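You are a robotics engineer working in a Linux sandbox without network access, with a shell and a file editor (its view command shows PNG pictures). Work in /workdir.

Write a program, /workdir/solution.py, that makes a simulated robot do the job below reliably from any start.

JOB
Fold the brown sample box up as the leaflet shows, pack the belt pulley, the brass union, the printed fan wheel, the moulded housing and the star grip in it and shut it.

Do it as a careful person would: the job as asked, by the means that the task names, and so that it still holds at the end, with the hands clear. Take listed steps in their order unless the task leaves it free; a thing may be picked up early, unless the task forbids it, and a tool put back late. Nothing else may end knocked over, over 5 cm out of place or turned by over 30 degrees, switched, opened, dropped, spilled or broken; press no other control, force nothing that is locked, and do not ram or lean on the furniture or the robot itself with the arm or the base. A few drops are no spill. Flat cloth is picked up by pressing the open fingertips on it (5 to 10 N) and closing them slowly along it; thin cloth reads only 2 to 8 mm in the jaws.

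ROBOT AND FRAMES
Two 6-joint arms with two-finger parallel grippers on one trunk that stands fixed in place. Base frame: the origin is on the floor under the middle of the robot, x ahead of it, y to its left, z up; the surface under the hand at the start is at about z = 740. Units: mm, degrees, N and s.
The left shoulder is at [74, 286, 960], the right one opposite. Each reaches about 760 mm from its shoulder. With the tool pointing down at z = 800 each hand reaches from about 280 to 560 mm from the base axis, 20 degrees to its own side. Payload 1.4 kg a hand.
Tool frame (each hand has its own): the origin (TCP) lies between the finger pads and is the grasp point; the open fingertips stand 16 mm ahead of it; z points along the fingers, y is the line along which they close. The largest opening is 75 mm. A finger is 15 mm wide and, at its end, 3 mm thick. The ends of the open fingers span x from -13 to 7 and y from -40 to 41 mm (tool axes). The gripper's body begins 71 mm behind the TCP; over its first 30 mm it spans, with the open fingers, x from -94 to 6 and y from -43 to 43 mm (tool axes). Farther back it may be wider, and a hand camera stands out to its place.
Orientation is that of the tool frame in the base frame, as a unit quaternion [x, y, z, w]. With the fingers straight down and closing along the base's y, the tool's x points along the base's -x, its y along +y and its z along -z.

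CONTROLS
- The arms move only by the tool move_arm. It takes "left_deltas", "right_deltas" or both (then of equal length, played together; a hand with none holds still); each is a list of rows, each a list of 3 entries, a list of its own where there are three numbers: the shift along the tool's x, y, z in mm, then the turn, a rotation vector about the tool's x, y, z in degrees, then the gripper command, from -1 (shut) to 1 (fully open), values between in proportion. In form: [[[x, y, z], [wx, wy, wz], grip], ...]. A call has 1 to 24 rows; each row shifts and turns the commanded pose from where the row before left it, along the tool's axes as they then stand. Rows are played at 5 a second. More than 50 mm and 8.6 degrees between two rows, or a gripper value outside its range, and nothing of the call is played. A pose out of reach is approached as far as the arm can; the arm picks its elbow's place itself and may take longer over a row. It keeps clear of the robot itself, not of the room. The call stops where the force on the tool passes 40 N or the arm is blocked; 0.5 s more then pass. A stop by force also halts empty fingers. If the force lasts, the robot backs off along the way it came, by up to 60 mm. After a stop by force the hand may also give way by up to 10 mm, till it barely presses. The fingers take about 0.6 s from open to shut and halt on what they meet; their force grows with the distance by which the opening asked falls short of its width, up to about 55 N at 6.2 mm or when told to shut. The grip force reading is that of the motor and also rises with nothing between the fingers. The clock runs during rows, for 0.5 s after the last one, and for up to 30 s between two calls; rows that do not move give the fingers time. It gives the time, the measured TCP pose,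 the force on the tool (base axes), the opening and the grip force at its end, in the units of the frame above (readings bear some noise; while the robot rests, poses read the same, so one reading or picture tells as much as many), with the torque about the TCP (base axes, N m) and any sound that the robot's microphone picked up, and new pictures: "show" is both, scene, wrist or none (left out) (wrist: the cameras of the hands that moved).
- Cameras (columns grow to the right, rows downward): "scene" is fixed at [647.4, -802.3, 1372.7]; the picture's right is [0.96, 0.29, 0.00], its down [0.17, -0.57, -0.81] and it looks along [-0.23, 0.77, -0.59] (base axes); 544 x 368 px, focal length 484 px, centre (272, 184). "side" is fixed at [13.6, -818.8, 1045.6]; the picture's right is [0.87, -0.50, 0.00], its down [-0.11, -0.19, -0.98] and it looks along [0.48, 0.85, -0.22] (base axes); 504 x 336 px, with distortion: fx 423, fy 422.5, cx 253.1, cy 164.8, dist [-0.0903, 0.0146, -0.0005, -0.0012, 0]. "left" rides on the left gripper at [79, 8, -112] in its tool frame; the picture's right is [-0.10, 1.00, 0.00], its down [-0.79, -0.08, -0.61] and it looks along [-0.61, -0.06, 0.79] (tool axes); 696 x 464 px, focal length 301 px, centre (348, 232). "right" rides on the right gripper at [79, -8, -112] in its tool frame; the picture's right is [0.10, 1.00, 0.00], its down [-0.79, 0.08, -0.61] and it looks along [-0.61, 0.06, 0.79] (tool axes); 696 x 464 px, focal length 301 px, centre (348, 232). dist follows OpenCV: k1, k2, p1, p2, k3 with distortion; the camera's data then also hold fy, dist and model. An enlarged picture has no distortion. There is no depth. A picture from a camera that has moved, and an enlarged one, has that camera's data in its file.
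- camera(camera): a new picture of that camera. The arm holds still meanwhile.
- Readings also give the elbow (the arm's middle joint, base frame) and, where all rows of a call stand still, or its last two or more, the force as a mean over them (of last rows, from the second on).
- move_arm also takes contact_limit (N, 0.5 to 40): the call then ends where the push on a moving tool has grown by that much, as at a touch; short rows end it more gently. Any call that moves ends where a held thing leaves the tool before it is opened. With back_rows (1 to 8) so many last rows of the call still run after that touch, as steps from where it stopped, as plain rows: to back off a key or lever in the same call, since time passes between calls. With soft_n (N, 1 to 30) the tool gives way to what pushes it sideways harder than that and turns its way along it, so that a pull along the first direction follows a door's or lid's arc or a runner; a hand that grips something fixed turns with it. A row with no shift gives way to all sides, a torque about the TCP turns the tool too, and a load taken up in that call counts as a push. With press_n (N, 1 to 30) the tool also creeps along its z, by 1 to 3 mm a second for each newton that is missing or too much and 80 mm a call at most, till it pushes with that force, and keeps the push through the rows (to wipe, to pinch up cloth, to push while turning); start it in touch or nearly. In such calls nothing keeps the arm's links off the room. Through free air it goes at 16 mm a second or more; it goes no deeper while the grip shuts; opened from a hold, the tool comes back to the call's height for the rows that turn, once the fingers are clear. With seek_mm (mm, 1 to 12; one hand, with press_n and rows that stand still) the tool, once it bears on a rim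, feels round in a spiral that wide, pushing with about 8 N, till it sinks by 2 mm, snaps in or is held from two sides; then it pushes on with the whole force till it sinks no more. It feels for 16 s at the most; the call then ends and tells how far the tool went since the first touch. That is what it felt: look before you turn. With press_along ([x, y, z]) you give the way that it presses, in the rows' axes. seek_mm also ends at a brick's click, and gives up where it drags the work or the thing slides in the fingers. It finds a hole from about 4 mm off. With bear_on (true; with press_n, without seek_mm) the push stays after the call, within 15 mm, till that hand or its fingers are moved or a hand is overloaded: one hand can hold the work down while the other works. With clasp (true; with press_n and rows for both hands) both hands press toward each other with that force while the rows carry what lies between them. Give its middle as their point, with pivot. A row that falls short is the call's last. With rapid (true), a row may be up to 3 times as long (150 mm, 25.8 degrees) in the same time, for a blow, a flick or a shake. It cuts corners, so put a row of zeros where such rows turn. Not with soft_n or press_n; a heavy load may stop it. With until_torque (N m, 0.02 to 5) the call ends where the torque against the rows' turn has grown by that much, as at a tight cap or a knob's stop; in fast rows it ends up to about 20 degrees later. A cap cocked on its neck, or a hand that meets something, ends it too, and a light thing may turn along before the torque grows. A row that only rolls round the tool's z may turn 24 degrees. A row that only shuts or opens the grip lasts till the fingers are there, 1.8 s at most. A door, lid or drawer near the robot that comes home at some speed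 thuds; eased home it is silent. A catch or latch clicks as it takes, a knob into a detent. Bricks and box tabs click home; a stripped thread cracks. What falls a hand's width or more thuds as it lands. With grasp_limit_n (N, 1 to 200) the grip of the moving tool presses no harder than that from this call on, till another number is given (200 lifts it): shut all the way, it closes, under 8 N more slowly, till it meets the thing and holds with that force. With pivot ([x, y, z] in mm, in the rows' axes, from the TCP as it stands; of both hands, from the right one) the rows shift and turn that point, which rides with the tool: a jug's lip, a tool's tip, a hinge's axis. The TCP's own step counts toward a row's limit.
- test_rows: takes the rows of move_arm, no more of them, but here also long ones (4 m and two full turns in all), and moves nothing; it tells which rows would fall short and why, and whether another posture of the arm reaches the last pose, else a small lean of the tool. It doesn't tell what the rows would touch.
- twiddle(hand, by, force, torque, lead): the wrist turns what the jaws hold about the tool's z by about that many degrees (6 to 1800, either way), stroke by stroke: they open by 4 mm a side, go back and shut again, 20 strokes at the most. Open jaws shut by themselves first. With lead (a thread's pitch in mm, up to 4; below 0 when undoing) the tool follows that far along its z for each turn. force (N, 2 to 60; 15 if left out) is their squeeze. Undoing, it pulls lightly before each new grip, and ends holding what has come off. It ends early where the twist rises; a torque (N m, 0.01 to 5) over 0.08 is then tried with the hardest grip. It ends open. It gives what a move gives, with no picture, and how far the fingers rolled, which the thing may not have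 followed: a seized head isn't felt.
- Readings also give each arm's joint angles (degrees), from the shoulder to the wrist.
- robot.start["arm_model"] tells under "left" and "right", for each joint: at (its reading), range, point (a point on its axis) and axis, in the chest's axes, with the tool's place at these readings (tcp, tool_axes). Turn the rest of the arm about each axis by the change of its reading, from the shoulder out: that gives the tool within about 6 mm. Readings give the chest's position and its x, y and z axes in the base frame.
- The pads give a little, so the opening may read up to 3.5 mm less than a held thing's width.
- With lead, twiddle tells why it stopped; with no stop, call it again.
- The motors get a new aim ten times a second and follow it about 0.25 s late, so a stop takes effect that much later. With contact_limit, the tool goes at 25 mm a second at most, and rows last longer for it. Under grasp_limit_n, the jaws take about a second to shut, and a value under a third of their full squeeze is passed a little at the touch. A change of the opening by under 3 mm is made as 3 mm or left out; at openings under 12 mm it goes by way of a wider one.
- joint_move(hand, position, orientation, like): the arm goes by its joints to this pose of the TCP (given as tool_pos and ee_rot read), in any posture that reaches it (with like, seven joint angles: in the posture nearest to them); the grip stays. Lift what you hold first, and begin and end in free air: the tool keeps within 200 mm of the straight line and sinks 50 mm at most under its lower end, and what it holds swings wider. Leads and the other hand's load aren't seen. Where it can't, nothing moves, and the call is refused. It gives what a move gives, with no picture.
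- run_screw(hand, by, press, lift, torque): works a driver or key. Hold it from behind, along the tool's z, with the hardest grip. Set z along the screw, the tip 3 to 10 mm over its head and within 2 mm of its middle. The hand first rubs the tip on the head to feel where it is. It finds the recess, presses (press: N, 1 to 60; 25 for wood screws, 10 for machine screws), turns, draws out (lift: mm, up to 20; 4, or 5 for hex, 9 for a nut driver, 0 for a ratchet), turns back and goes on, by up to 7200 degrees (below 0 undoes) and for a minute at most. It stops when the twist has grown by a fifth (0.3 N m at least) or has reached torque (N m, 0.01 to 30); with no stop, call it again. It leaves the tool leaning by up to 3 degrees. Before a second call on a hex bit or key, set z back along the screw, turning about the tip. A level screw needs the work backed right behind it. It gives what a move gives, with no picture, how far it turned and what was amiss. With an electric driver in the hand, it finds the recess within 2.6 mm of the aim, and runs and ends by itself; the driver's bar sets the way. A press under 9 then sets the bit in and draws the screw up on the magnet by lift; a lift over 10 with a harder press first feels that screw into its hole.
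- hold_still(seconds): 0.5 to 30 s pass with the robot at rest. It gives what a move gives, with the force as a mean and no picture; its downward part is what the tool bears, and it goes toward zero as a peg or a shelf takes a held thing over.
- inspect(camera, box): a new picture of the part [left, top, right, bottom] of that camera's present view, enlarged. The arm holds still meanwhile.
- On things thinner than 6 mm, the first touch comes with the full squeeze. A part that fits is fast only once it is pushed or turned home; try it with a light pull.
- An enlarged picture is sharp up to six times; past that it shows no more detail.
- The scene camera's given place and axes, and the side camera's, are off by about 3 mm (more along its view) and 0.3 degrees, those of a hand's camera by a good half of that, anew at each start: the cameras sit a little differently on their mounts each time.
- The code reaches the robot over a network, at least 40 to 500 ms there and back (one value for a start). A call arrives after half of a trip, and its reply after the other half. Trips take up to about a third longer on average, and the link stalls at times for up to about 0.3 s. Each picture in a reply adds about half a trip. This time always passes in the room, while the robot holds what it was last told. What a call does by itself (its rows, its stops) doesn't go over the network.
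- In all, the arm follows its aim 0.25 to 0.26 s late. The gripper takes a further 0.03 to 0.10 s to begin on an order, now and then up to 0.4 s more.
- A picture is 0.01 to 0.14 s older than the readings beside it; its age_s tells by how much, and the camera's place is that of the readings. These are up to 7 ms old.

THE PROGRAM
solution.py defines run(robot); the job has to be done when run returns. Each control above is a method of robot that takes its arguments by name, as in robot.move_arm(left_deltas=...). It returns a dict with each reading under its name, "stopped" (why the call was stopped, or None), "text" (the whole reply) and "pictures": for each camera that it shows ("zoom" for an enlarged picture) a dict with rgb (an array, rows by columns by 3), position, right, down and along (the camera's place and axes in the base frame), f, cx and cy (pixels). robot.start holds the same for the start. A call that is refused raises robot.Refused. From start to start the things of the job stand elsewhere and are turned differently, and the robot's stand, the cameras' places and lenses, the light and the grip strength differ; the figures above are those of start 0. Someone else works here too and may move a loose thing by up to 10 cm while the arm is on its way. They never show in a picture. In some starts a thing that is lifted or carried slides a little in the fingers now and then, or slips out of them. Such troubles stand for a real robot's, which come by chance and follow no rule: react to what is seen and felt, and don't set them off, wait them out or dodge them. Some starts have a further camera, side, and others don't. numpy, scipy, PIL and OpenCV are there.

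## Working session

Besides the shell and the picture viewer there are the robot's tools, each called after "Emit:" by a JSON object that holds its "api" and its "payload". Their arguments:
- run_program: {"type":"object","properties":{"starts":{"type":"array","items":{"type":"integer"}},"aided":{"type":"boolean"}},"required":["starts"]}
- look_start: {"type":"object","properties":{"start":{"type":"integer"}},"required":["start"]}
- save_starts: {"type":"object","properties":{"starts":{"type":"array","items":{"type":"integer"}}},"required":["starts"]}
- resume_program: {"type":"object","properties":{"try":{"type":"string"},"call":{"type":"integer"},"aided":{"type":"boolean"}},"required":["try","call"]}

Start 0 reads:
clock: 0.0
left_tool_pos: [271.4, 41.7, 953.8]
left_ee_rot: [0.001, 1.0, -0.001, 0.004]
left_ft_force: [0.5, -0.4, -0.2]
left_ft_torque: [-0.01, 0.0, 0.0]
left_width: 74.9
left_grip_force: 0.1
left_joint angles: [45.5, 19.8, 0.0, 87.1, 72.7, 90.3, 45.4]
left_elbow: [137.0, 222.0, 1208.1]
right_tool_pos: [320.6, -229.3, 953.7]
right_ee_rot: [0.0, 1.0, 0.003, 0.0]
right_ft_force: [0.9, -0.2, 0.3]
right_ft_torque: [0.01, 0.01, -0.01]
right_width: 74.9
right_grip_force: 0.0
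right_joint angles: [12.8, 9.1, 0.0, 100.8, 70.1, 89.6, 12.8]
right_elbow: [120.2, -285.8, 1221.0]
chest position: [-0.3, -0.1, 960.0]
chest axes: [[1.0, 0.0, 0.0], [0.0, 1.0, 0.0], [0.0, 0.0, 1.0]]
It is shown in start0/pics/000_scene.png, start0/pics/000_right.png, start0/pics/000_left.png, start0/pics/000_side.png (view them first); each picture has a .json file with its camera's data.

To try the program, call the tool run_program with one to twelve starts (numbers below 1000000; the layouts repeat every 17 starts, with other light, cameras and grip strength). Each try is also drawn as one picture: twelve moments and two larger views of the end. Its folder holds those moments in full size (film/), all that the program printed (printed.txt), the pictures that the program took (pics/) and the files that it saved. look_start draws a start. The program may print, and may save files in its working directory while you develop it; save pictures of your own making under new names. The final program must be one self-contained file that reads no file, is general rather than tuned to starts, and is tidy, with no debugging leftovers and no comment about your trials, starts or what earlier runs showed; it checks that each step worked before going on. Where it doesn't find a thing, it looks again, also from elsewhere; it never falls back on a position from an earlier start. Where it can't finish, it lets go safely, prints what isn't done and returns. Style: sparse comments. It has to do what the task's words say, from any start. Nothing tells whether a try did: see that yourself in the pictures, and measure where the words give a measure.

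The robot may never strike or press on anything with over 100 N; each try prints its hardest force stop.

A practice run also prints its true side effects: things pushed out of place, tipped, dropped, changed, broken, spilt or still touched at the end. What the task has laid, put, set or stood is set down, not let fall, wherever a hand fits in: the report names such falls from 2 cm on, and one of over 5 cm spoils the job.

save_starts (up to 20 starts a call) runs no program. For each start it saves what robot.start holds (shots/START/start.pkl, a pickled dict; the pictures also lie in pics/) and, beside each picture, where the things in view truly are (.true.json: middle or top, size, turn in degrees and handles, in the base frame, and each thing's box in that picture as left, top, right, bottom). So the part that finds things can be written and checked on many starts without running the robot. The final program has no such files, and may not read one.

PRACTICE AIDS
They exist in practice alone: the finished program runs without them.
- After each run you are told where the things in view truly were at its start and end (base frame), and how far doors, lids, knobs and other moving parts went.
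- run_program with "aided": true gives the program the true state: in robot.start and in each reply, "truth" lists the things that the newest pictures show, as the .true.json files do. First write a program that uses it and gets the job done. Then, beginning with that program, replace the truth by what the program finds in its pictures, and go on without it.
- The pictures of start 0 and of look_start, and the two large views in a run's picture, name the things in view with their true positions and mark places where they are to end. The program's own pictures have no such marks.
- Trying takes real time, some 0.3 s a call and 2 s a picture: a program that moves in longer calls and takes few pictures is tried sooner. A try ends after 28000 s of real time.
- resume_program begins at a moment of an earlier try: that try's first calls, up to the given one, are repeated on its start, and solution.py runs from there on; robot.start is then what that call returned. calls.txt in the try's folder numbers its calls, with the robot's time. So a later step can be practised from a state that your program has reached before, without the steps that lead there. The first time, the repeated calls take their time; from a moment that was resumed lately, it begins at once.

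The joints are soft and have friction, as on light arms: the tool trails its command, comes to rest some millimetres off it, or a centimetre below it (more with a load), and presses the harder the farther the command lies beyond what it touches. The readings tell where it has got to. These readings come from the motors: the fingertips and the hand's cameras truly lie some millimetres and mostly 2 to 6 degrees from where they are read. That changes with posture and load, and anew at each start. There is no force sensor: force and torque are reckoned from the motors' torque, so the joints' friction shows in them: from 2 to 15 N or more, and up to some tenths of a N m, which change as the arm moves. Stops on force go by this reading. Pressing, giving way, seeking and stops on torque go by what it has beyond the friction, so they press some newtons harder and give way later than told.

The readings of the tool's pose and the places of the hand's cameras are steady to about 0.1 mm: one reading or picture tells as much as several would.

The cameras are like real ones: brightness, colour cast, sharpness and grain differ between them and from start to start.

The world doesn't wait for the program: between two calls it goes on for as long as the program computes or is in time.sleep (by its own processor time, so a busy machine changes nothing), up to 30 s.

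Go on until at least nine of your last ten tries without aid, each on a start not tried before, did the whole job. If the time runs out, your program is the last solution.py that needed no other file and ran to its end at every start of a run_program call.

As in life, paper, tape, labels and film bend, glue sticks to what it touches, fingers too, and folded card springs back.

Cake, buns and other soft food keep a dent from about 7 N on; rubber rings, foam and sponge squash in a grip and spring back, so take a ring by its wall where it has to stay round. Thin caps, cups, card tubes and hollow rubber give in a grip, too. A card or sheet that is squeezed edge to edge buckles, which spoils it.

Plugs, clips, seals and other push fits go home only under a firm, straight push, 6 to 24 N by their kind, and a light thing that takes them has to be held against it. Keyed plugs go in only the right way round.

```bash
cd /workdir; ls -laR . | head -50; cat start0/pics/*.json; nproc; free -g; python3 -V; pip list 2>/dev/null
```

```text
.:
total 16
drwxr-xr-x  4 agent agent 4096 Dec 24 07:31 .
drwxr-xr-x 22 root  root  4096 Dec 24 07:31 ..
drwxr-xr-x  2 agent agent 4096 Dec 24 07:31 pics
drwxr-xr-x  3 agent agent 4096 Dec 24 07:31 start0

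./pics:
total 8
drwxr-xr-x 2 agent agent 4096 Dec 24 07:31 .
drwxr-xr-x 4 agent agent 4096 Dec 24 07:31 ..

./start0:
total 12
drwxr-xr-x 3 agent agent 4096 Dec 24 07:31 .
drwxr-xr-x 4 agent agent 4096 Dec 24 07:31 ..
drwxr-xr-x 2 agent agent 4096 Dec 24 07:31 pics

./start0/pics:
total 1416
drwxr-xr-x 2 agent agent   4096 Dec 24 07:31 .
drwxr-xr-x 3 agent agent   4096 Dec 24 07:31 ..
-rw-r--r-- 1 agent agent    193 Jan  1  1970 000_left.json
-rw-r--r-- 1 agent agent 450259 Jan  1  1970 000_left.png
-rw-r--r-- 1 agent agent    195 Jan  1  1970 000_right.json
-rw-r--r-- 1 agent agent 409119 Jan  1  1970 000_right.png
-rw-r--r-- 1 agent agent    194 Jan  1  1970 000_scene.json
-rw-r--r-- 1 agent agent 283702 Jan  1  1970 000_scene.png
-rw-r--r-- 1 agent agent    276 Jan  1  1970 000_side.json
-rw-r--r-- 1 agent agent 277837 Jan  1  1970 000_side.png
{"position": [191.9, 50.5, 1065.3], "right": [0.099, 0.9951, -0.0], "down": [0.7819, -0.0778, 0.6185], "along": [0.6154, -0.0611, -0.7858], "f": 301.3, "cx": 348.0, "cy": 232.0, "age_s": 0.043}{"position": [242.0, -238.4, 1065.9], "right": [-0.098, 0.9952, 0.0086], "down": [0.7877, 0.0722, 0.6118], "along": [0.6082, 0.0667, -0.791], "f": 301.3, "cx": 348.0, "cy": 232.0, "age_s": 0.036}{"position": [647.4, -802.3, 1372.7], "right": [0.9571, 0.2898, 0.0], "down": [0.1713, -0.5656, -0.8067], "along": [-0.2338, 0.7721, -0.591], "f": 484.0, "cx": 272.0, "cy": 184.0, "age_s": 0.04}{"position": [13.6, -818.8, 1045.6], "right": [0.8681, -0.4965, 0.0], "down": [-0.1096, -0.1916, -0.9753], "along": [0.4842, 0.8466, -0.2208], "f": 423.0, "cx": 253.1, "cy": 164.8, "fy": 422.5, "dist": [-0.0903, 0.0146, -0.0005, -0.0012, 0], "model": "radial", "age_s": 0.027}2
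               total        used        free      shared  buff/cache   available
Mem:               3           0           3           0           0           3
Swap:              0           0           0
Python 3.13.15
```

View /workdir/start0/pics/000_scene.png

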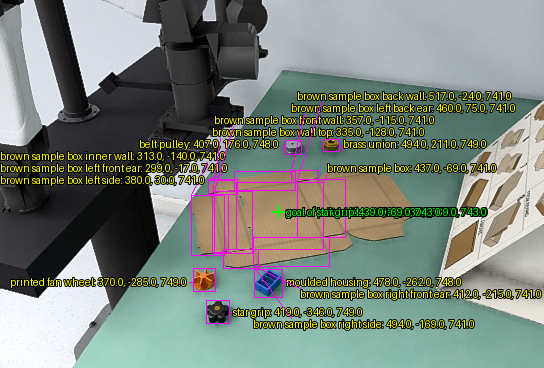

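View /workdir/start0/pics/000_right.png

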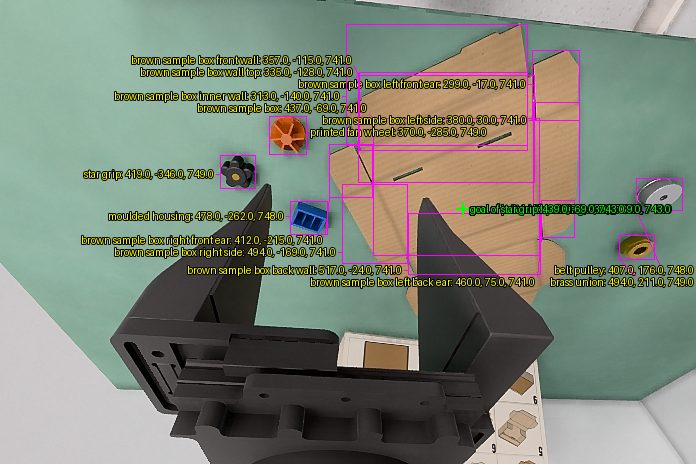

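View /workdir/start0/pics/000_left.png

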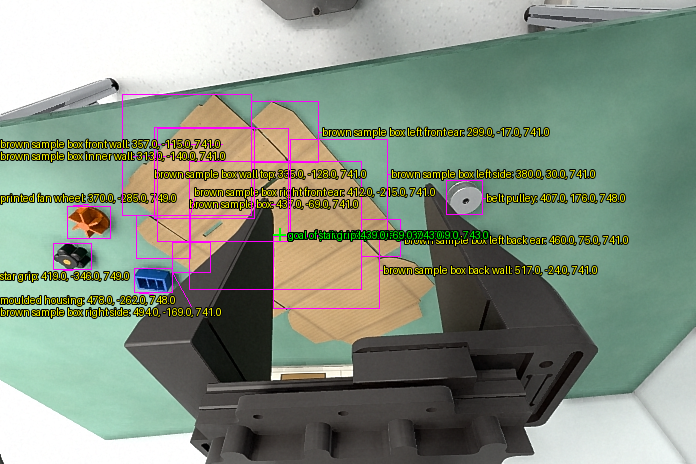

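View /workdir/start0/pics/000_side.png

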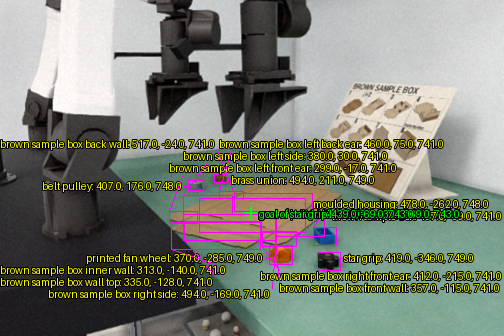

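Emit:
{"api": "save_starts", "payload": {"starts": [0,1,2,3,4,5,6,7,8,9,10,11,12,13,14,15,16]}}

```text
shots/0: start.pkl, pics/000_scene.true.json, pics/000_right.true.json, pics/000_left.true.json, pics/000_side.true.json
shots/1: start.pkl, pics/000_scene.true.json, pics/000_right.true.json, pics/000_left.true.json, pics/000_side.true.json
shots/2: start.pkl, pics/000_scene.true.json, pics/000_right.true.json, pics/000_left.true.json, pics/000_side.true.json
shots/3: start.pkl, pics/000_scene.true.json, pics/000_right.true.json, pics/000_left.true.json, pics/000_side.true.json
shots/4: start.pkl, pics/000_scene.true.json, pics/000_right.true.json, pics/000_left.true.json, pics/000_side.true.json
shots/5: start.pkl, pics/000_scene.true.json, pics/000_right.true.json, pics/000_left.true.json, pics/000_side.true.json
shots/6: start.pkl, pics/000_scene.true.json, pics/000_right.true.json, pics/000_left.true.json, pics/000_side.true.json
shots/7: start.pkl, pics/000_scene.true.json, pics/000_right.true.json, pics/000_left.true.json, pics/000_side.true.json
shots/8: start.pkl, pics/000_scene.true.json, pics/000_right.true.json, pics/000_left.true.json, pics/000_side.true.json
shots/9: start.pkl, pics/000_scene.true.json, pics/000_right.true.json, pics/000_left.true.json, pics/000_side.true.json
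shots/10: start.pkl, pics/000_scene.true.json, pics/000_right.true.json, pics/000_left.true.json, pics/000_side.true.json
shots/11: start.pkl, pics/000_scene.true.json, pics/000_right.true.json, pics/000_left.true.json, pics/000_side.true.json
shots/12: start.pkl, pics/000_scene.true.json, pics/000_right.true.json, pics/000_left.true.json, pics/000_side.true.json
shots/13: start.pkl, pics/000_scene.true.json, pics/000_right.true.json, pics/000_left.true.json, pics/000_side.true.json
shots/14: start.pkl, pics/000_scene.true.json, pics/000_right.true.json, pics/000_left.true.json, pics/000_side.true.json
shots/15: start.pkl, pics/000_scene.true.json, pics/000_right.true.json, pics/000_left.true.json, pics/000_side.true.json
shots/16: start.pkl, pics/000_scene.true.json, pics/000_right.true.json, pics/000_left.true.json, pics/000_side.true.json
```

```bash
cd /workdir; ls shots shots/0 shots/0/pics pics | head -80; python3 -c "
import numpy, scipy, cv2, PIL; print(numpy.__version__, scipy.__version__, cv2.__version__, PIL.__version__)
try:
    import matplotlib; print('mpl')
except Exception as e: print(e)
try:
    import mujoco; print('mujoco')
except Exception as e: print(e)
"; which gcc g++ cc
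```

```text
pics:

shots:
0
1
10
11
12
13
14
15
16
2
3
4
5
6
7
8
9

shots/0:
pics
start.pkl

shots/0/pics:
000_left.json
000_left.png
000_left.true.json
000_right.json
000_right.png
000_right.true.json
000_scene.json
000_scene.png
000_scene.true.json
000_side.json
000_side.png
000_side.true.json
2.3.5 1.16.1 4.12.0 12.3.0
No module named 'matplotlib'
mujocowhich: no gcc in (/usr/local/sbin:/usr/local/bin:/usr/sbin:/usr/bin:/sbin:/bin)
which: no g++ in (/usr/local/sbin:/usr/local/bin:/usr/sbin:/usr/bin:/sbin:/bin)
which: no cc in (/usr/local/sbin:/usr/local/bin:/usr/sbin:/usr/bin:/sbin:/bin)
```

```bash
cd /workdir; python3 -c "
import pickle, json
s=pickle.load(open('shots/0/start.pkl','rb'))
for k,v in s.items():
    if k=='pictures':
        for c,p in v.items(): print(c,{a:(b if a!='rgb' else b.shape) for a,b in p.items()})
    else: print(k,':',v)
"; cat shots/0/pics/000_scene.true.json
```

```text
stopped : None
text : clock: 0.0
left_tool_pos: [271.4, 41.7, 953.8]
left_ee_rot: [0.001, 1.0, -0.001, 0.004]
left_ft_force: [0.5, -0.4, -0.2]
left_ft_torque: [-0.01, 0.0, 0.0]
left_width: 74.9
left_grip_force: 0.1
left_joint angles: [45.5, 19.8, 0.0, 87.1, 72.7, 90.3, 45.4]
left_elbow: [137.0, 222.0, 1208.1]
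right_tool_pos: [320.6, -229.3, 953.7]
right_ee_rot: [0.0, 1.0, 0.003, 0.0]
right_ft_force: [0.9, -0.2, 0.3]
right_ft_torque: [0.01, 0.01, -0.01]
right_width: 74.9
right_grip_force: 0.0
right_joint angles: [12.8, 9.1, 0.0, 100.8, 70.1, 89.6, 12.8]
right_elbow: [120.2, -285.8, 1221.0]
chest position: [-0.3, -0.1, 960.0]
chest axes: [[1.0, 0.0, 0.0], [0.0, 1.0, 0.0], [0.0, 0.0, 1.0]]
clock : 0.0
left_tool_pos : [271.4, 41.7, 953.8]
left_ee_rot : [0.001, 1.0, -0.001, 0.004]
left_ft_force : [0.5, -0.4, -0.2]
left_ft_torque : [-0.01, 0.0, 0.0]
left_width : 74.9
left_grip_force : 0.1
left_joint angles : [45.5, 19.8, 0.0, 87.1, 72.7, 90.3, 45.4]
left_elbow : [137.0, 222.0, 1208.1]
right_tool_pos : [320.6, -229.3, 953.7]
right_ee_rot : [0.0, 1.0, 0.003, 0.0]
right_ft_force : [0.9, -0.2, 0.3]
right_ft_torque : [0.01, 0.01, -0.01]
right_width : 74.9
right_grip_force : 0.0
right_joint angles : [12.8, 9.1, 0.0, 100.8, 70.1, 89.6, 12.8]
right_elbow : [120.2, -285.8, 1221.0]
chest position : [-0.3, -0.1, 960.0]
chest axes : [[1.0, 0.0, 0.0], [0.0, 1.0, 0.0], [0.0, 0.0, 1.0]]
scene {'position': array([ 647.4, -802.3, 1372.7]), 'right': array([0.9571, 0.2898, 0.    ]), 'down': array([ 0.1713, -0.5656, -0.8067]), 'along': array([-0.2338,  0.7721, -0.591 ]), 'f': 484.0, 'cx': 272.0, 'cy': 184.0, 'age_s': 0.04, 'rgb': (368, 544, 3)}
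right {'position': array([ 242. , -238.4, 1065.9]), 'right': array([-0.098 ,  0.9952,  0.0086]), 'down': array([0.7877, 0.0722, 0.6118]), 'along': array([ 0.6082,  0.0667, -0.791 ]), 'f': 301.3, 'cx': 348.0, 'cy': 232.0, 'age_s': 0.036, 'rgb': (464, 696, 3)}
left {'position': array([ 191.9,   50.5, 1065.3]), 'right': array([ 0.099 ,  0.9951, -0.    ]), 'down': array([ 0.7819, -0.0778,  0.6185]), 'along': array([ 0.6154, -0.0611, -0.7858]), 'f': 301.3, 'cx': 348.0, 'cy': 232.0, 'age_s': 0.043, 'rgb': (464, 696, 3)}
side {'position': array([  13.6, -818.8, 1045.6]), 'right': array([ 0.8681, -0.4965,  0.    ]), 'down': array([-0.1096, -0.1916, -0.9753]), 'along': array([ 0.4842,  0.8466, -0.2208]), 'f': 423.0, 'cx': 253.1, 'cy': 164.8, 'fy': 422.5, 'dist': array([-0.0903,  0.0146, -0.0005, -0.0012,  0.    ]), 'model': 'radial', 'age_s': 0.027, 'rgb': (336, 504, 3)}
arm_model : {'left': {'at': [45.47, 19.81, 0.0, 87.09, 72.67, 90.31, 45.38], 'range': [[-148.0, 173.0], [-88.0, 118.0], [0.0, 0.0], [2.0, 175.0], [-88.0, 88.0], [2.0, 178.0], [-118.0, 118.0]], 'point': [[60.0, 300.0, -40.9], [74.0, 285.7, 0.0], [74.0, 285.7, 0.0], [136.8, 221.9, 248.4], [313.4, 42.4, 234.5], [341.5, 13.9, 160.8], [314.1, 42.0, 125.2]], 'axis': [[0.0, 0.0, -1.0], [0.7129, 0.7013, 0.0], [0.0, 0.0, 0.0], [0.7129, 0.7013, 0.0], [0.7129, 0.7013, 0.0], [0.7013, -0.7129, 0.0074], [-0.009, 0.0015, 1.0]], 'slides': [False, False, False, False, False, False, False], 'tcp': [271.3, 41.8, -6.1], 'tool_axes': [[-1.0, 0.0015, -0.009], [0.0015, 1.0, -0.0014], [0.009, -0.0015, -1.0]]}, 'right': {'at': [12.8, 9.08, 0.0, 100.78, 70.07, 89.57, 12.79], 'range': [[-148.0, 173.0], [-88.0, 118.0], [0.0, 0.0], [2.0, 175.0], [-88.0, 88.0], [2.0, 178.0], [-118.0, 118.0]], 'point': [[60.0, -300.0, -40.9], [79.5, -295.5, 0.0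], [79.5, -295.5, 0.0], [120.1, -286.3, 260.7], [364.7, -230.7, 233.9], [403.3, -222.0, 159.9], [364.8, -230.5, 124.6]], 'axis': [[0.0, 0.0, 1.0], [-0.2216, 0.9751, 0.0], [0.0, 0.0, 0.0], [-0.2216, 0.9751, 0.0], [-0.2216, 0.9751, 0.0], [-0.9751, -0.2216, -0.0012], [-0.0005, 0.0075, -1.0]], 'slides': [False, False, False, False, False, False, False], 'tcp': [320.7, -229.5, -6.4], 'tool_axes': [[-1.0, -0.0002, 0.0005], [-0.0002, 1.0, 0.0075], [-0.0005, 0.0075, -1.0]]}}
{"time_s": 0.0, "things": [{"name": "brown sample box", "centre": [437.0, -69.0, 741.0], "size": [183.0, 138.0, 3.0], "yaw": -60.0, "tilt": 0, "foot_top_z": [740.0, 743.0], "box": [236, 182, 323, 249]}, {"name": "belt pulley", "centre": [407.0, 176.0, 748.0], "size": [38.0, 38.0, 17.0], "yaw": -90.0, "tilt": 0, "foot_top_z": [740.0, 757.0], "box": [285, 140, 301, 154]}, {"name": "brown sample box inside", "top": [439.0, -69.0, 743.0], "size": [156.0, 101.0], "yaw": -60.0}, {"name": "brass union", "centre": [494.0, 211.0, 749.0], "size": [39.0, 34.0, 18.0], "yaw": 12.0, "tilt": 0, "foot_top_z": [740.0, 758.0], "box": [323, 139, 339, 151]}, {"name": "printed fan wheel", "centre": [370.0, -285.0, 749.0], "size": [38.0, 38.0, 18.0], "yaw": -102.0, "tilt": 0, "foot_top_z": [740.0, 758.0], "box": [193, 268, 215, 291]}, {"name": "moulded housing", "centre": [478.0, -262.0, 748.0], "size": [40.0, 28.0, 17.0], "yaw": 70.0, "tilt": 0, "foot_top_z": [740.0, 757.0], "box": [254, 269, 282, 297]}, {"name": "star grip", "centre": [419.0, -346.0, 749.0], "size": [35.0, 36.0, 18.0], "yaw": -110.0, "tilt": 0, "foot_top_z": [740.0, 758.0], "box": [206, 300, 229, 323]}, {"name": "brown sample box left front ear", "centre": [299.0, -17.0, 741.0], "handles": [[284.0, -36.0, 741.0]], "moves": "turns", "axis": [-0.5, 0.87, 0.0], "pivot":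 [323.0, -2.0, 741.0], "now": -0.0, "shut_open": [90.0, 0.0], "box": [208, 179, 237, 194]}, {"name": "brown sample box inner wall", "centre": [313.0, -140.0, 741.0], "handles": [[301.0, -147.0, 741.0]], "moves": "turns", "axis": [-0.5, 0.87, 0.0], "pivot": [332.0, -129.0, 741.0], "now": 0.0, "shut_open": [90.0, 0.0], "box": [191, 195, 224, 255]}, {"name": "brown sample box right front ear", "centre": [412.0, -215.0, 741.0], "handles": [[390.0, -223.0, 741.0]], "moves": "turns", "axis": [-0.5, 0.87, 0.0], "pivot": [437.0, -202.0, 741.0], "now": -0.0, "shut_open": [90.0, 0.0], "box": [223, 249, 258, 268]}, {"name": "brown sample box wall top", "centre": [335.0, -128.0, 741.0], "moves": "turns", "axis": [-0.5, 0.87, 0.0], "pivot": [338.0, -126.0, 741.0], "now": -0.0, "shut_open": [90.0, 0.0], "box": [212, 194, 228, 252]}, {"name": "brown sample box left side", "centre": [380.0, 30.0, 741.0], "moves": "turns", "axis": [0.87, 0.5, 0.0], "pivot": [392.0, 10.0, 741.0], "now": 0.0, "shut_open": [90.0, 0.0], "box": [234, 171, 295, 190]}, {"name": "brown sample box front wall", "centre": [357.0, -115.0, 741.0], "moves": "turns", "axis": [-0.5, 0.87, 0.0], "pivot": [377.0, -104.0, 741.0], "now": -0.0, "shut_open": [90.0, 0.0], "box": [214, 191, 252, 253]}, {"name": "brown sample box right side", "centre": [494.0, -169.0, 741.0], "moves": "turns", "axis": [-0.87, -0.5, 0.0], "pivot": [482.0, -149.0, 741.0], "now": 0.0, "shut_open": [90.0, 0.0], "box": [253, 237, 329, 266]}, {"name": "brown sample box left back ear", "centre": [460.0, 75.0, 741.0], "handles": [[481.0, 76.0, 741.0]], "moves": "turns", "axis": [0.5, -0.87, 0.0], "pivot": [437.0, 63.0, 741.0], "now": 0.0, "shut_open": [90.0, 0.0], "box": [291, 170, 318, 182]}, {"name": "brown sample box back wall", "centre": [517.0, -24.0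, 741.0], "moves": "turns", "axis": [0.5, -0.87, 0.0], "pivot": [497.0, -35.0, 741.0], "now": -0.0, "shut_open": [90.0, 0.0], "box": [297, 179, 345, 237]}]}
```

```bash
cd /workdir; mkdir -p tmp; python3 -c "
import cv2, numpy as np
ims=[cv2.resize(cv2.imread(f'shots/{i}/pics/000_scene.png'),(544,368)) for i in range(17)]
for i,im in enumerate(ims): cv2.putText(im,str(i),(5,25),0,1,(0,0,255),2)
ims.append(ims[0]*0)
cv2.imwrite('tmp/a.png',np.vstack([np.hstack(ims[r*3:r*3+3]) for r in range(3)]))
cv2.imwrite('tmp/b.png',np.vstack([np.hstack(ims[r*3:r*3+3]) for r in range(3,6)]))
"
```

```text
(no output)
```

View /workdir/tmp/a.png

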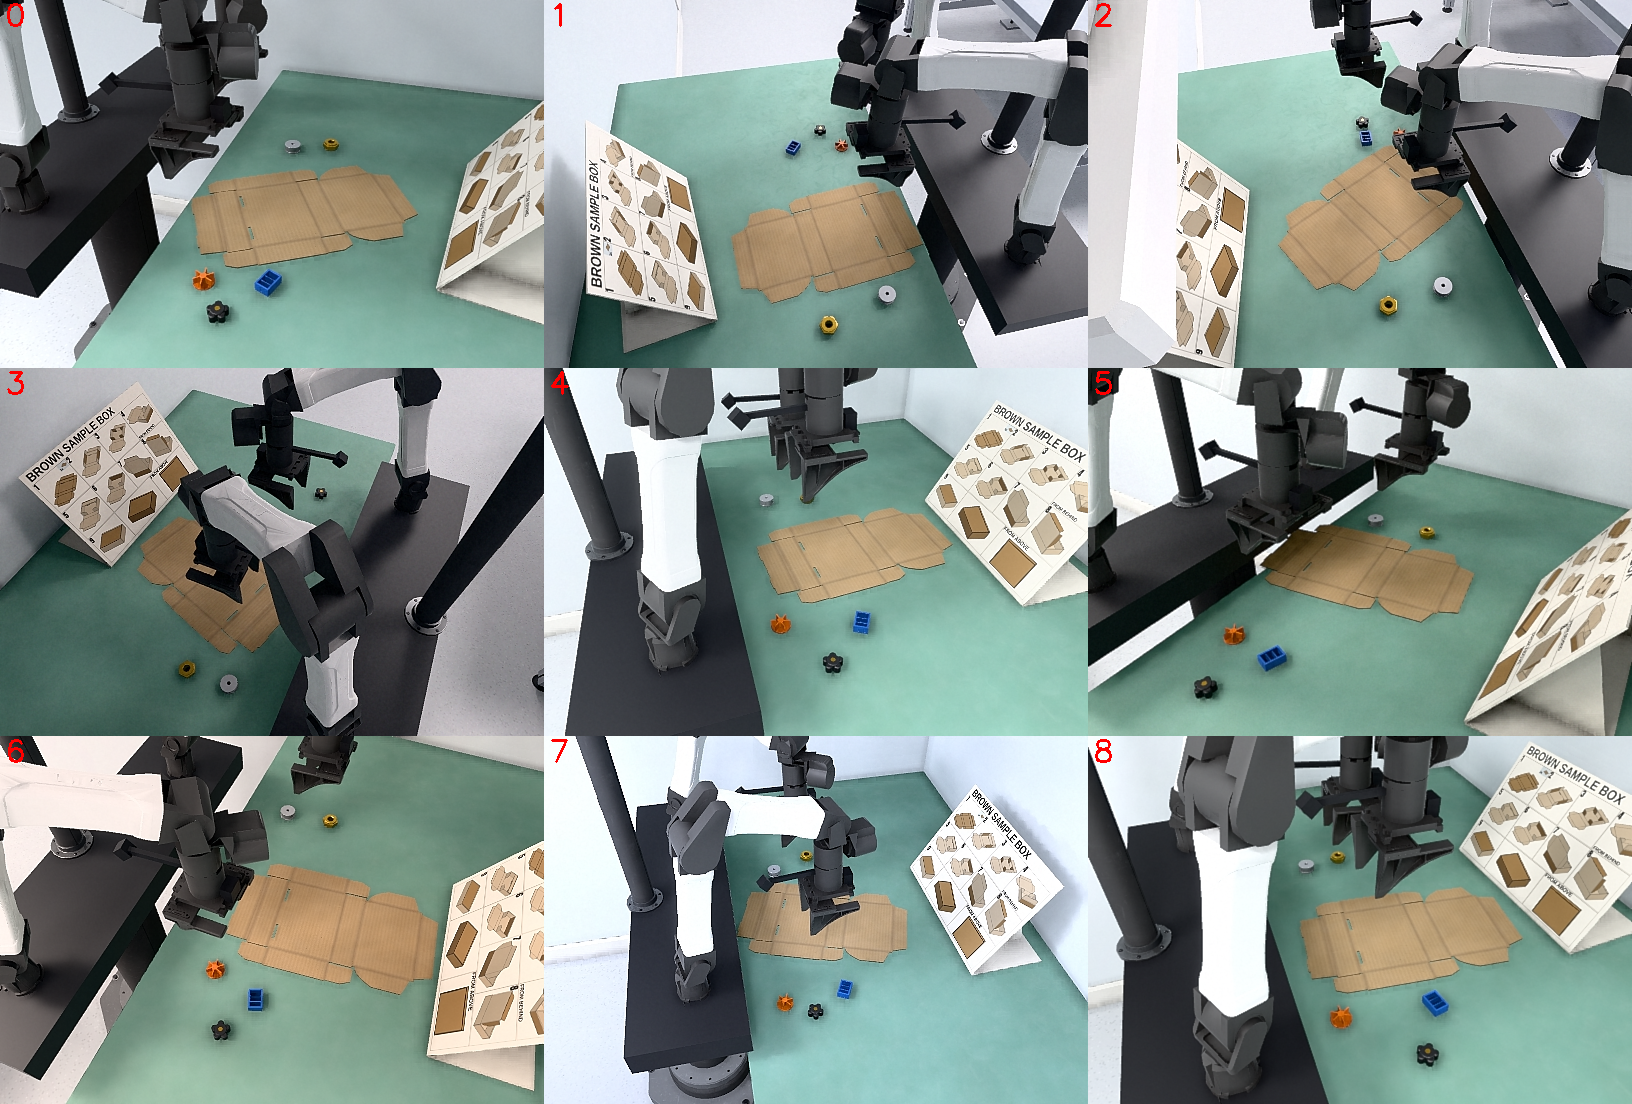

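View /workdir/tmp/b.png

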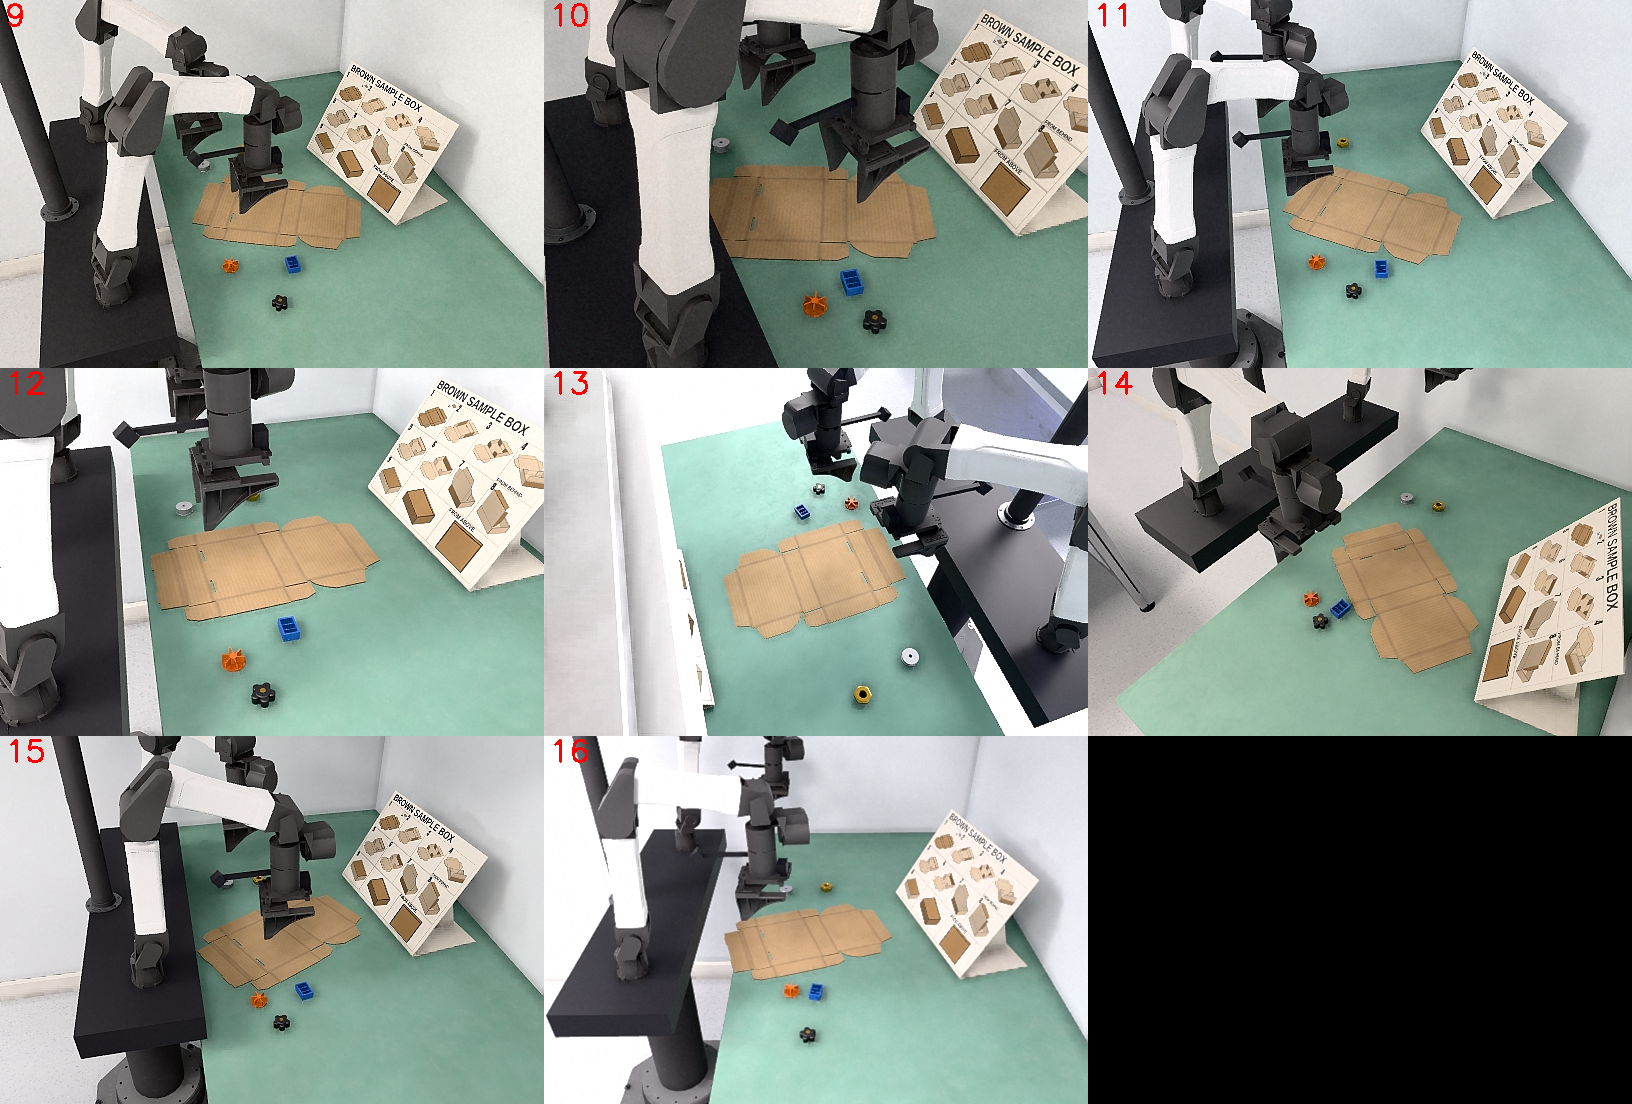

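```bash
cd /workdir; cat > tmp/tr.py <<'E'
import json,pickle,numpy as np
for i in range(17):
    T={}
    for c in ['scene','left','right','side']:
        for t in json.load(open(f'shots/{i}/pics/000_{c}.true.json'))['things']: T.setdefault(t['name'],t)
    s=pickle.load(open(f'shots/{i}/start.pkl','rb'))
    b=T['brown sample box']
    print(i,b['centre'],b['size'],b['yaw'],s['left_tool_pos'],s['right_tool_pos'],s['chest position'])
    print('    ',[(n[:6],T[n]['centre'],T[n]['size']) for n in T if 'box' not in n])
    if i==0:
        a=np.radians(b['yaw']+90);R=np.array([[np.cos(a),np.sin(a),0],[-np.sin(a),np.cos(a),0],[0,0,1]])
        for n,t in T.items():
            if 'pivot' in t: print(n, np.round(R@(np.array(t['centre'])-b['centre']),1), np.round(R@(np.array(t['pivot'])-b['centre']),1), np.round(R@t['axis'],1),t['shut_open'],[np.round(R@(np.array(h)-b['centre']),1) for h in t.get('handles',[])])
E
python3 tmp/tr.py
cat > solution.py <<'E'
import numpy as np, cv2
def run(robot):
    print(robot.start['truth'])
    r=robot.inspect(camera='scene',box=[380,10,544,250])
    r=robot.inspect(camera='scene',box=[380,20,470,120])
    r=robot.inspect(camera='scene',box=[450,50,544,150])
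    r=robot.inspect(camera='scene',box=[380,90,470,190])
    r=robot.inspect(camera='scene',box=[440,130,544,240])
    r=robot.inspect(camera='scene',box=[200,130,420,250])
    print(r['text'])
    print({k:v for k,v in r['pictures']['zoom'].items() if k!='rgb'}, r['pictures']['zoom']['rgb'].shape)
E
```

```text
0 [437.0, -69.0, 741.0] [183.0, 138.0, 3.0] -60.0 [271.4, 41.7, 953.8] [320.6, -229.3, 953.7] [-0.3, -0.1, 960.0]
     [('belt p', [407.0, 176.0, 748.0], [38.0, 38.0, 17.0]), ('brass ', [494.0, 211.0, 749.0], [39.0, 34.0, 18.0]), ('printe', [370.0, -285.0, 749.0], [38.0, 38.0, 18.0]), ('moulde', [478.0, -262.0, 748.0], [40.0, 28.0, 17.0]), ('star g', [419.0, -346.0, 749.0], [35.0, 36.0, 18.0])]
brown sample box left front ear [-93.5 114.    0. ] [-65.2 115.    0. ] [0. 1. 0.] [90.0, 0.0] [array([-116. ,  105.1,    0. ])]
brown sample box inner wall [-142.9    0.5    0. ] [-120.9    0.5    0. ] [0. 1. 0.] [90.0, 0.0] [array([-156.8,    0.5,    0. ])]
brown sample box right front ear [ -94.7 -113.9    0. ] [ -66.5 -115.2    0. ] [0. 1. 0.] [90.0, 0.0] [array([-117.7, -109.9,    0. ])]
brown sample box wall top [-1.178e+02 -1.000e-01  0.000e+00] [-1.142e+02  1.000e-01  0.000e+00] [0. 1. 0.] [90.0, 0.0] []
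brown sample box left side [1.000e-01 1.142e+02 0.000e+00] [ 0.5 90.9  0. ] [ 1. -0.  0.] [90.0, 0.0] []
brown sample box front wall [-92.3   0.2   0. ] [-69.5  -0.3   0. ] [0. 1. 0.] [90.0, 0.0] []
brown sample box right side [  -0.6 -115.1    0. ] [ -1.  -91.8   0. ] [-1.  0.  0.] [90.0, 0.0] []
brown sample box left back ear [ 91.9 113.2   0. ] [ 66.  114.3   0. ] [-0. -1.  0.] [90.0, 0.0] [array([110.6, 103.6,   0. ])]
brown sample box back wall [91.8 -1.   0. ] [69.  -0.6  0. ] [-0. -1.  0.] [90.0, 0.0] []
1 [375.0, 114.0, 741.0] [183.0, 138.0, 3.0] -85.0 [300.4, 138.9, 993.5] [264.8, -59.4, 1007.8] [0.1, -0.1, 959.8]
     [('belt p', [332.0, 293.0, 748.0], [38.0, 38.0, 17.0]), ('brass ', [472.0, 333.0, 749.0], [39.0, 34.0, 18.0]), ('printe', [320.0, -176.0, 749.0], [38.0, 38.0, 18.0]), ('moulde', [460.0, -194.0, 748.0], [40.0, 28.0, 17.0]), ('star g', [368.0, -252.0, 749.0], [35.0, 36.0, 18.0])]
2 [339.0, -88.0, 741.0] [183.0, 138.0, 3.0] -63.0 [272.9, 28.9, 953.0] [321.4, -302.9, 952.3] [-0.0, -0.1, 960.0]
     [('belt p', [302.0, 163.0, 748.0], [38.0, 38.0, 17.0]), ('brass ', [423.0, 174.0, 749.0], [39.0, 34.0, 18.0]), ('printe', [252.0, -282.0, 749.0], [38.0, 38.0, 18.0]), ('moulde', [346.0, -291.0, 748.0], [40.0, 28.0, 17.0]), ('star g', [339.0, -355.0, 749.0], [35.0, 36.0, 18.0])]
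3 [409.0, 54.0, 741.0] [183.0, 138.0, 3.0] -108.0 [307.7, 128.4, 954.0] [306.7, -131.9, 953.6] [0.2, -0.1, 960.2]
     [('belt p', [294.0, 273.0, 748.0], [38.0, 38.0, 17.0]), ('brass ', [395.0, 282.0, 749.0], [39.0, 34.0, 18.0]), ('printe', [253.0, -198.0, 749.0], [38.0, 38.0, 18.0]), ('moulde', [362.0, -197.0, 748.0], [40.0, 28.0, 17.0]), ('star g', [304.0, -349.0, 749.0], [35.0, 36.0, 18.0])]
4 [415.0, -12.0, 741.0] [183.0, 138.0, 3.0] -87.0 [318.0, 98.6, 953.8] [300.8, -145.0, 1021.7] [0.0, 0.2, 960.0]
     [('belt p', [312.0, 252.0, 748.0], [38.0, 38.0, 17.0]), ('brass ', [420.0, 229.0, 749.0], [39.0, 34.0, 18.0]), ('printe', [243.0, -194.0, 749.0], [38.0, 38.0, 18.0]), ('moulde', [393.0, -239.0, 748.0], [40.0, 28.0, 17.0]), ('star g', [308.0, -313.0, 749.0], [35.0, 36.0, 18.0])]
5 [279.0, 120.0, 741.0] [183.0, 138.0, 3.0] -80.0 [365.0, 160.6, 953.8] [307.6, -132.0, 954.0] [0.3, 0.1, 960.1]
     [('belt p', [248.0, 306.0, 748.0], [38.0, 38.0, 17.0]), ('brass ', [384.0, 323.0, 749.0], [39.0, 34.0, 18.0]), ('printe', [255.0, -187.0, 749.0], [38.0, 38.0, 18.0]), ('moulde', [353.0, -193.0, 748.0], [40.0, 28.0, 17.0]), ('star g', [307.0, -301.0, 749.0], [35.0, 36.0, 18.0])]
6 [473.0, 77.0, 741.0] [183.0, 138.0, 3.0] -85.0 [377.0, 278.0, 953.5] [313.3, -109.2, 953.6] [0.2, 0.0, 960.0]
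     [('belt p', [316.0, 365.0, 748.0], [38.0, 38.0, 17.0]), ('brass ', [428.0, 376.0, 749.0], [39.0, 34.0, 18.0]), ('printe', [335.0, -113.0, 749.0], [38.0, 38.0, 18.0]), ('moulde', [439.0, -145.0, 748.0], [40.0, 28.0, 17.0]), ('star g', [401.0, -229.0, 749.0], [35.0, 36.0, 18.0])]
7 [347.0, -33.0, 741.0] [183.0, 138.0, 3.0] -110.0 [318.2, 83.6, 954.0] [320.7, -231.3, 953.6] [-0.0, 0.0, 960.1]
     [('belt p', [299.0, 173.0, 748.0], [38.0, 38.0, 17.0]), ('brass ', [406.0, 222.0, 749.0], [39.0, 34.0, 18.0]), ('printe', [250.0, -296.0, 749.0], [38.0, 38.0, 18.0]), ('moulde', [396.0, -290.0, 748.0], [40.0, 28.0, 17.0]), ('star g', [314.0, -336.0, 749.0], [35.0, 36.0, 18.0])]
8 [392.0, -5.0, 741.0] [183.0, 138.0, 3.0] -97.0 [320.3, 93.5, 954.2] [298.1, -150.8, 1021.1] [-0.1, -0.1, 960.1]
     [('belt p', [305.0, 290.0, 748.0], [38.0, 38.0, 17.0]), ('brass ', [390.0, 301.0, 749.0], [39.0, 34.0, 18.0]), ('printe', [242.0, -178.0, 749.0], [38.0, 38.0, 18.0]), ('moulde', [409.0, -207.0, 748.0], [40.0, 28.0, 17.0]), ('star g', [349.0, -298.0, 749.0], [35.0, 36.0, 18.0])]
9 [443.0, -13.0, 741.0] [183.0, 138.0, 3.0] -117.0 [268.3, 56.5, 952.7] [346.3, -191.1, 952.4] [-0.0, -0.2, 960.0]
     [('belt p', [338.0, 215.0, 748.0], [38.0, 38.0, 17.0]), ('brass ', [473.0, 261.0, 749.0], [39.0, 34.0, 18.0]), ('printe', [318.0, -198.0, 749.0], [38.0, 38.0, 18.0]), ('moulde', [461.0, -244.0, 748.0], [40.0, 28.0, 17.0]), ('star g', [395.0, -344.0, 749.0], [35.0, 36.0, 18.0])]
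10 [326.0, 14.0, 741.0] [183.0, 138.0, 3.0] -117.0 [312.3, 116.7, 954.0] [341.9, -194.4, 956.4] [-0.1, -0.0, 960.0]
     [('belt p', [267.0, 270.0, 748.0], [38.0, 38.0, 17.0]), ('brass ', [421.0, 280.0, 749.0], [39.0, 34.0, 18.0]), ('printe', [274.0, -223.0, 749.0], [38.0, 38.0, 18.0]), ('moulde', [348.0, -210.0, 748.0], [40.0, 28.0, 17.0]), ('star g', [343.0, -292.0, 749.0], [35.0, 36.0, 18.0])]
11 [468.0, -31.0, 741.0] [183.0, 138.0, 3.0] -125.0 [259.2, 88.0, 1005.2] [306.7, -133.7, 953.7] [0.0, 0.0, 959.9]
     [('belt p', [357.0, 247.0, 748.0], [38.0, 38.0, 17.0]), ('brass ', [495.0, 242.0, 749.0], [39.0, 34.0, 18.0]), ('printe', [347.0, -205.0, 749.0], [38.0, 38.0, 18.0]), ('moulde', [489.0, -260.0, 748.0], [40.0, 28.0, 17.0]), ('star g', [414.0, -308.0, 749.0], [35.0, 36.0, 18.0])]
12 [384.0, 44.0, 741.0] [183.0, 138.0, 3.0] -88.0 [303.7, 142.0, 1022.6] [307.3, -130.1, 993.4] [0.1, -0.0, 960.1]
     [('belt p', [307.0, 280.0, 748.0], [38.0, 38.0, 17.0]), ('brass ', [472.0, 298.0, 749.0], [39.0, 34.0, 18.0]), ('printe', [322.0, -202.0, 749.0], [38.0, 38.0, 18.0]), ('moulde', [427.0, -160.0, 748.0], [40.0, 28.0, 17.0]), ('star g', [350.0, -282.0, 749.0], [35.0, 36.0, 18.0])]
13 [404.0, -59.0, 741.0] [183.0, 138.0, 3.0] -89.0 [269.1, 55.2, 994.4] [336.2, -206.9, 953.3] [0.2, -0.1, 959.8]
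     [('belt p', [320.0, 217.0, 748.0], [38.0, 38.0, 17.0]), ('brass ', [452.0, 261.0, 749.0], [39.0, 34.0, 18.0]), ('printe', [285.0, -249.0, 749.0], [38.0, 38.0, 18.0]), ('moulde', [430.0, -262.0, 748.0], [40.0, 28.0, 17.0]), ('star g', [356.0, -331.0, 749.0], [35.0, 36.0, 18.0])]
14 [506.0, -98.0, 741.0] [183.0, 138.0, 3.0] -122.0 [292.9, 413.7, 1002.7] [377.0, -306.0, 953.2] [-0.2, 0.2, 960.1]
     [('belt p', [379.0, 165.0, 748.0], [38.0, 38.0, 17.0]), ('brass ', [477.0, 191.0, 749.0], [39.0, 34.0, 18.0]), ('printe', [402.0, -300.0, 749.0], [38.0, 38.0, 18.0]), ('moulde', [479.0, -280.0, 748.0], [40.0, 28.0, 17.0]), ('star g', [463.0, -336.0, 749.0], [35.0, 36.0, 18.0])]
15 [355.0, -99.0, 741.0] [183.0, 138.0, 3.0] -64.0 [272.9, 29.0, 992.4] [312.1, -283.5, 952.8] [0.2, 0.1, 960.0]
     [('belt p', [289.0, 200.0, 748.0], [38.0, 38.0, 17.0]), ('brass ', [389.0, 201.0, 749.0], [39.0, 34.0, 18.0]), ('printe', [292.0, -302.0, 749.0], [38.0, 38.0, 18.0]), ('moulde', [401.0, -298.0, 748.0], [40.0, 28.0, 17.0]), ('star g', [327.0, -382.0, 749.0], [35.0, 36.0, 18.0])]
16 [388.0, -45.0, 741.0] [183.0, 138.0, 3.0] -73.0 [287.6, 425.2, 950.4] [311.5, -241.7, 991.6] [0.1, 0.0, 959.9]
     [('belt p', [374.0, 206.0, 748.0], [38.0, 38.0, 17.0]), ('brass ', [501.0, 222.0, 749.0], [39.0, 34.0, 18.0]), ('printe', [400.0, -249.0, 749.0], [38.0, 38.0, 18.0]), ('moulde', [460.0, -258.0, 748.0], [40.0, 28.0, 17.0]), ('star g', [440.0, -394.0, 749.0], [35.0, 36.0, 18.0])]
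```

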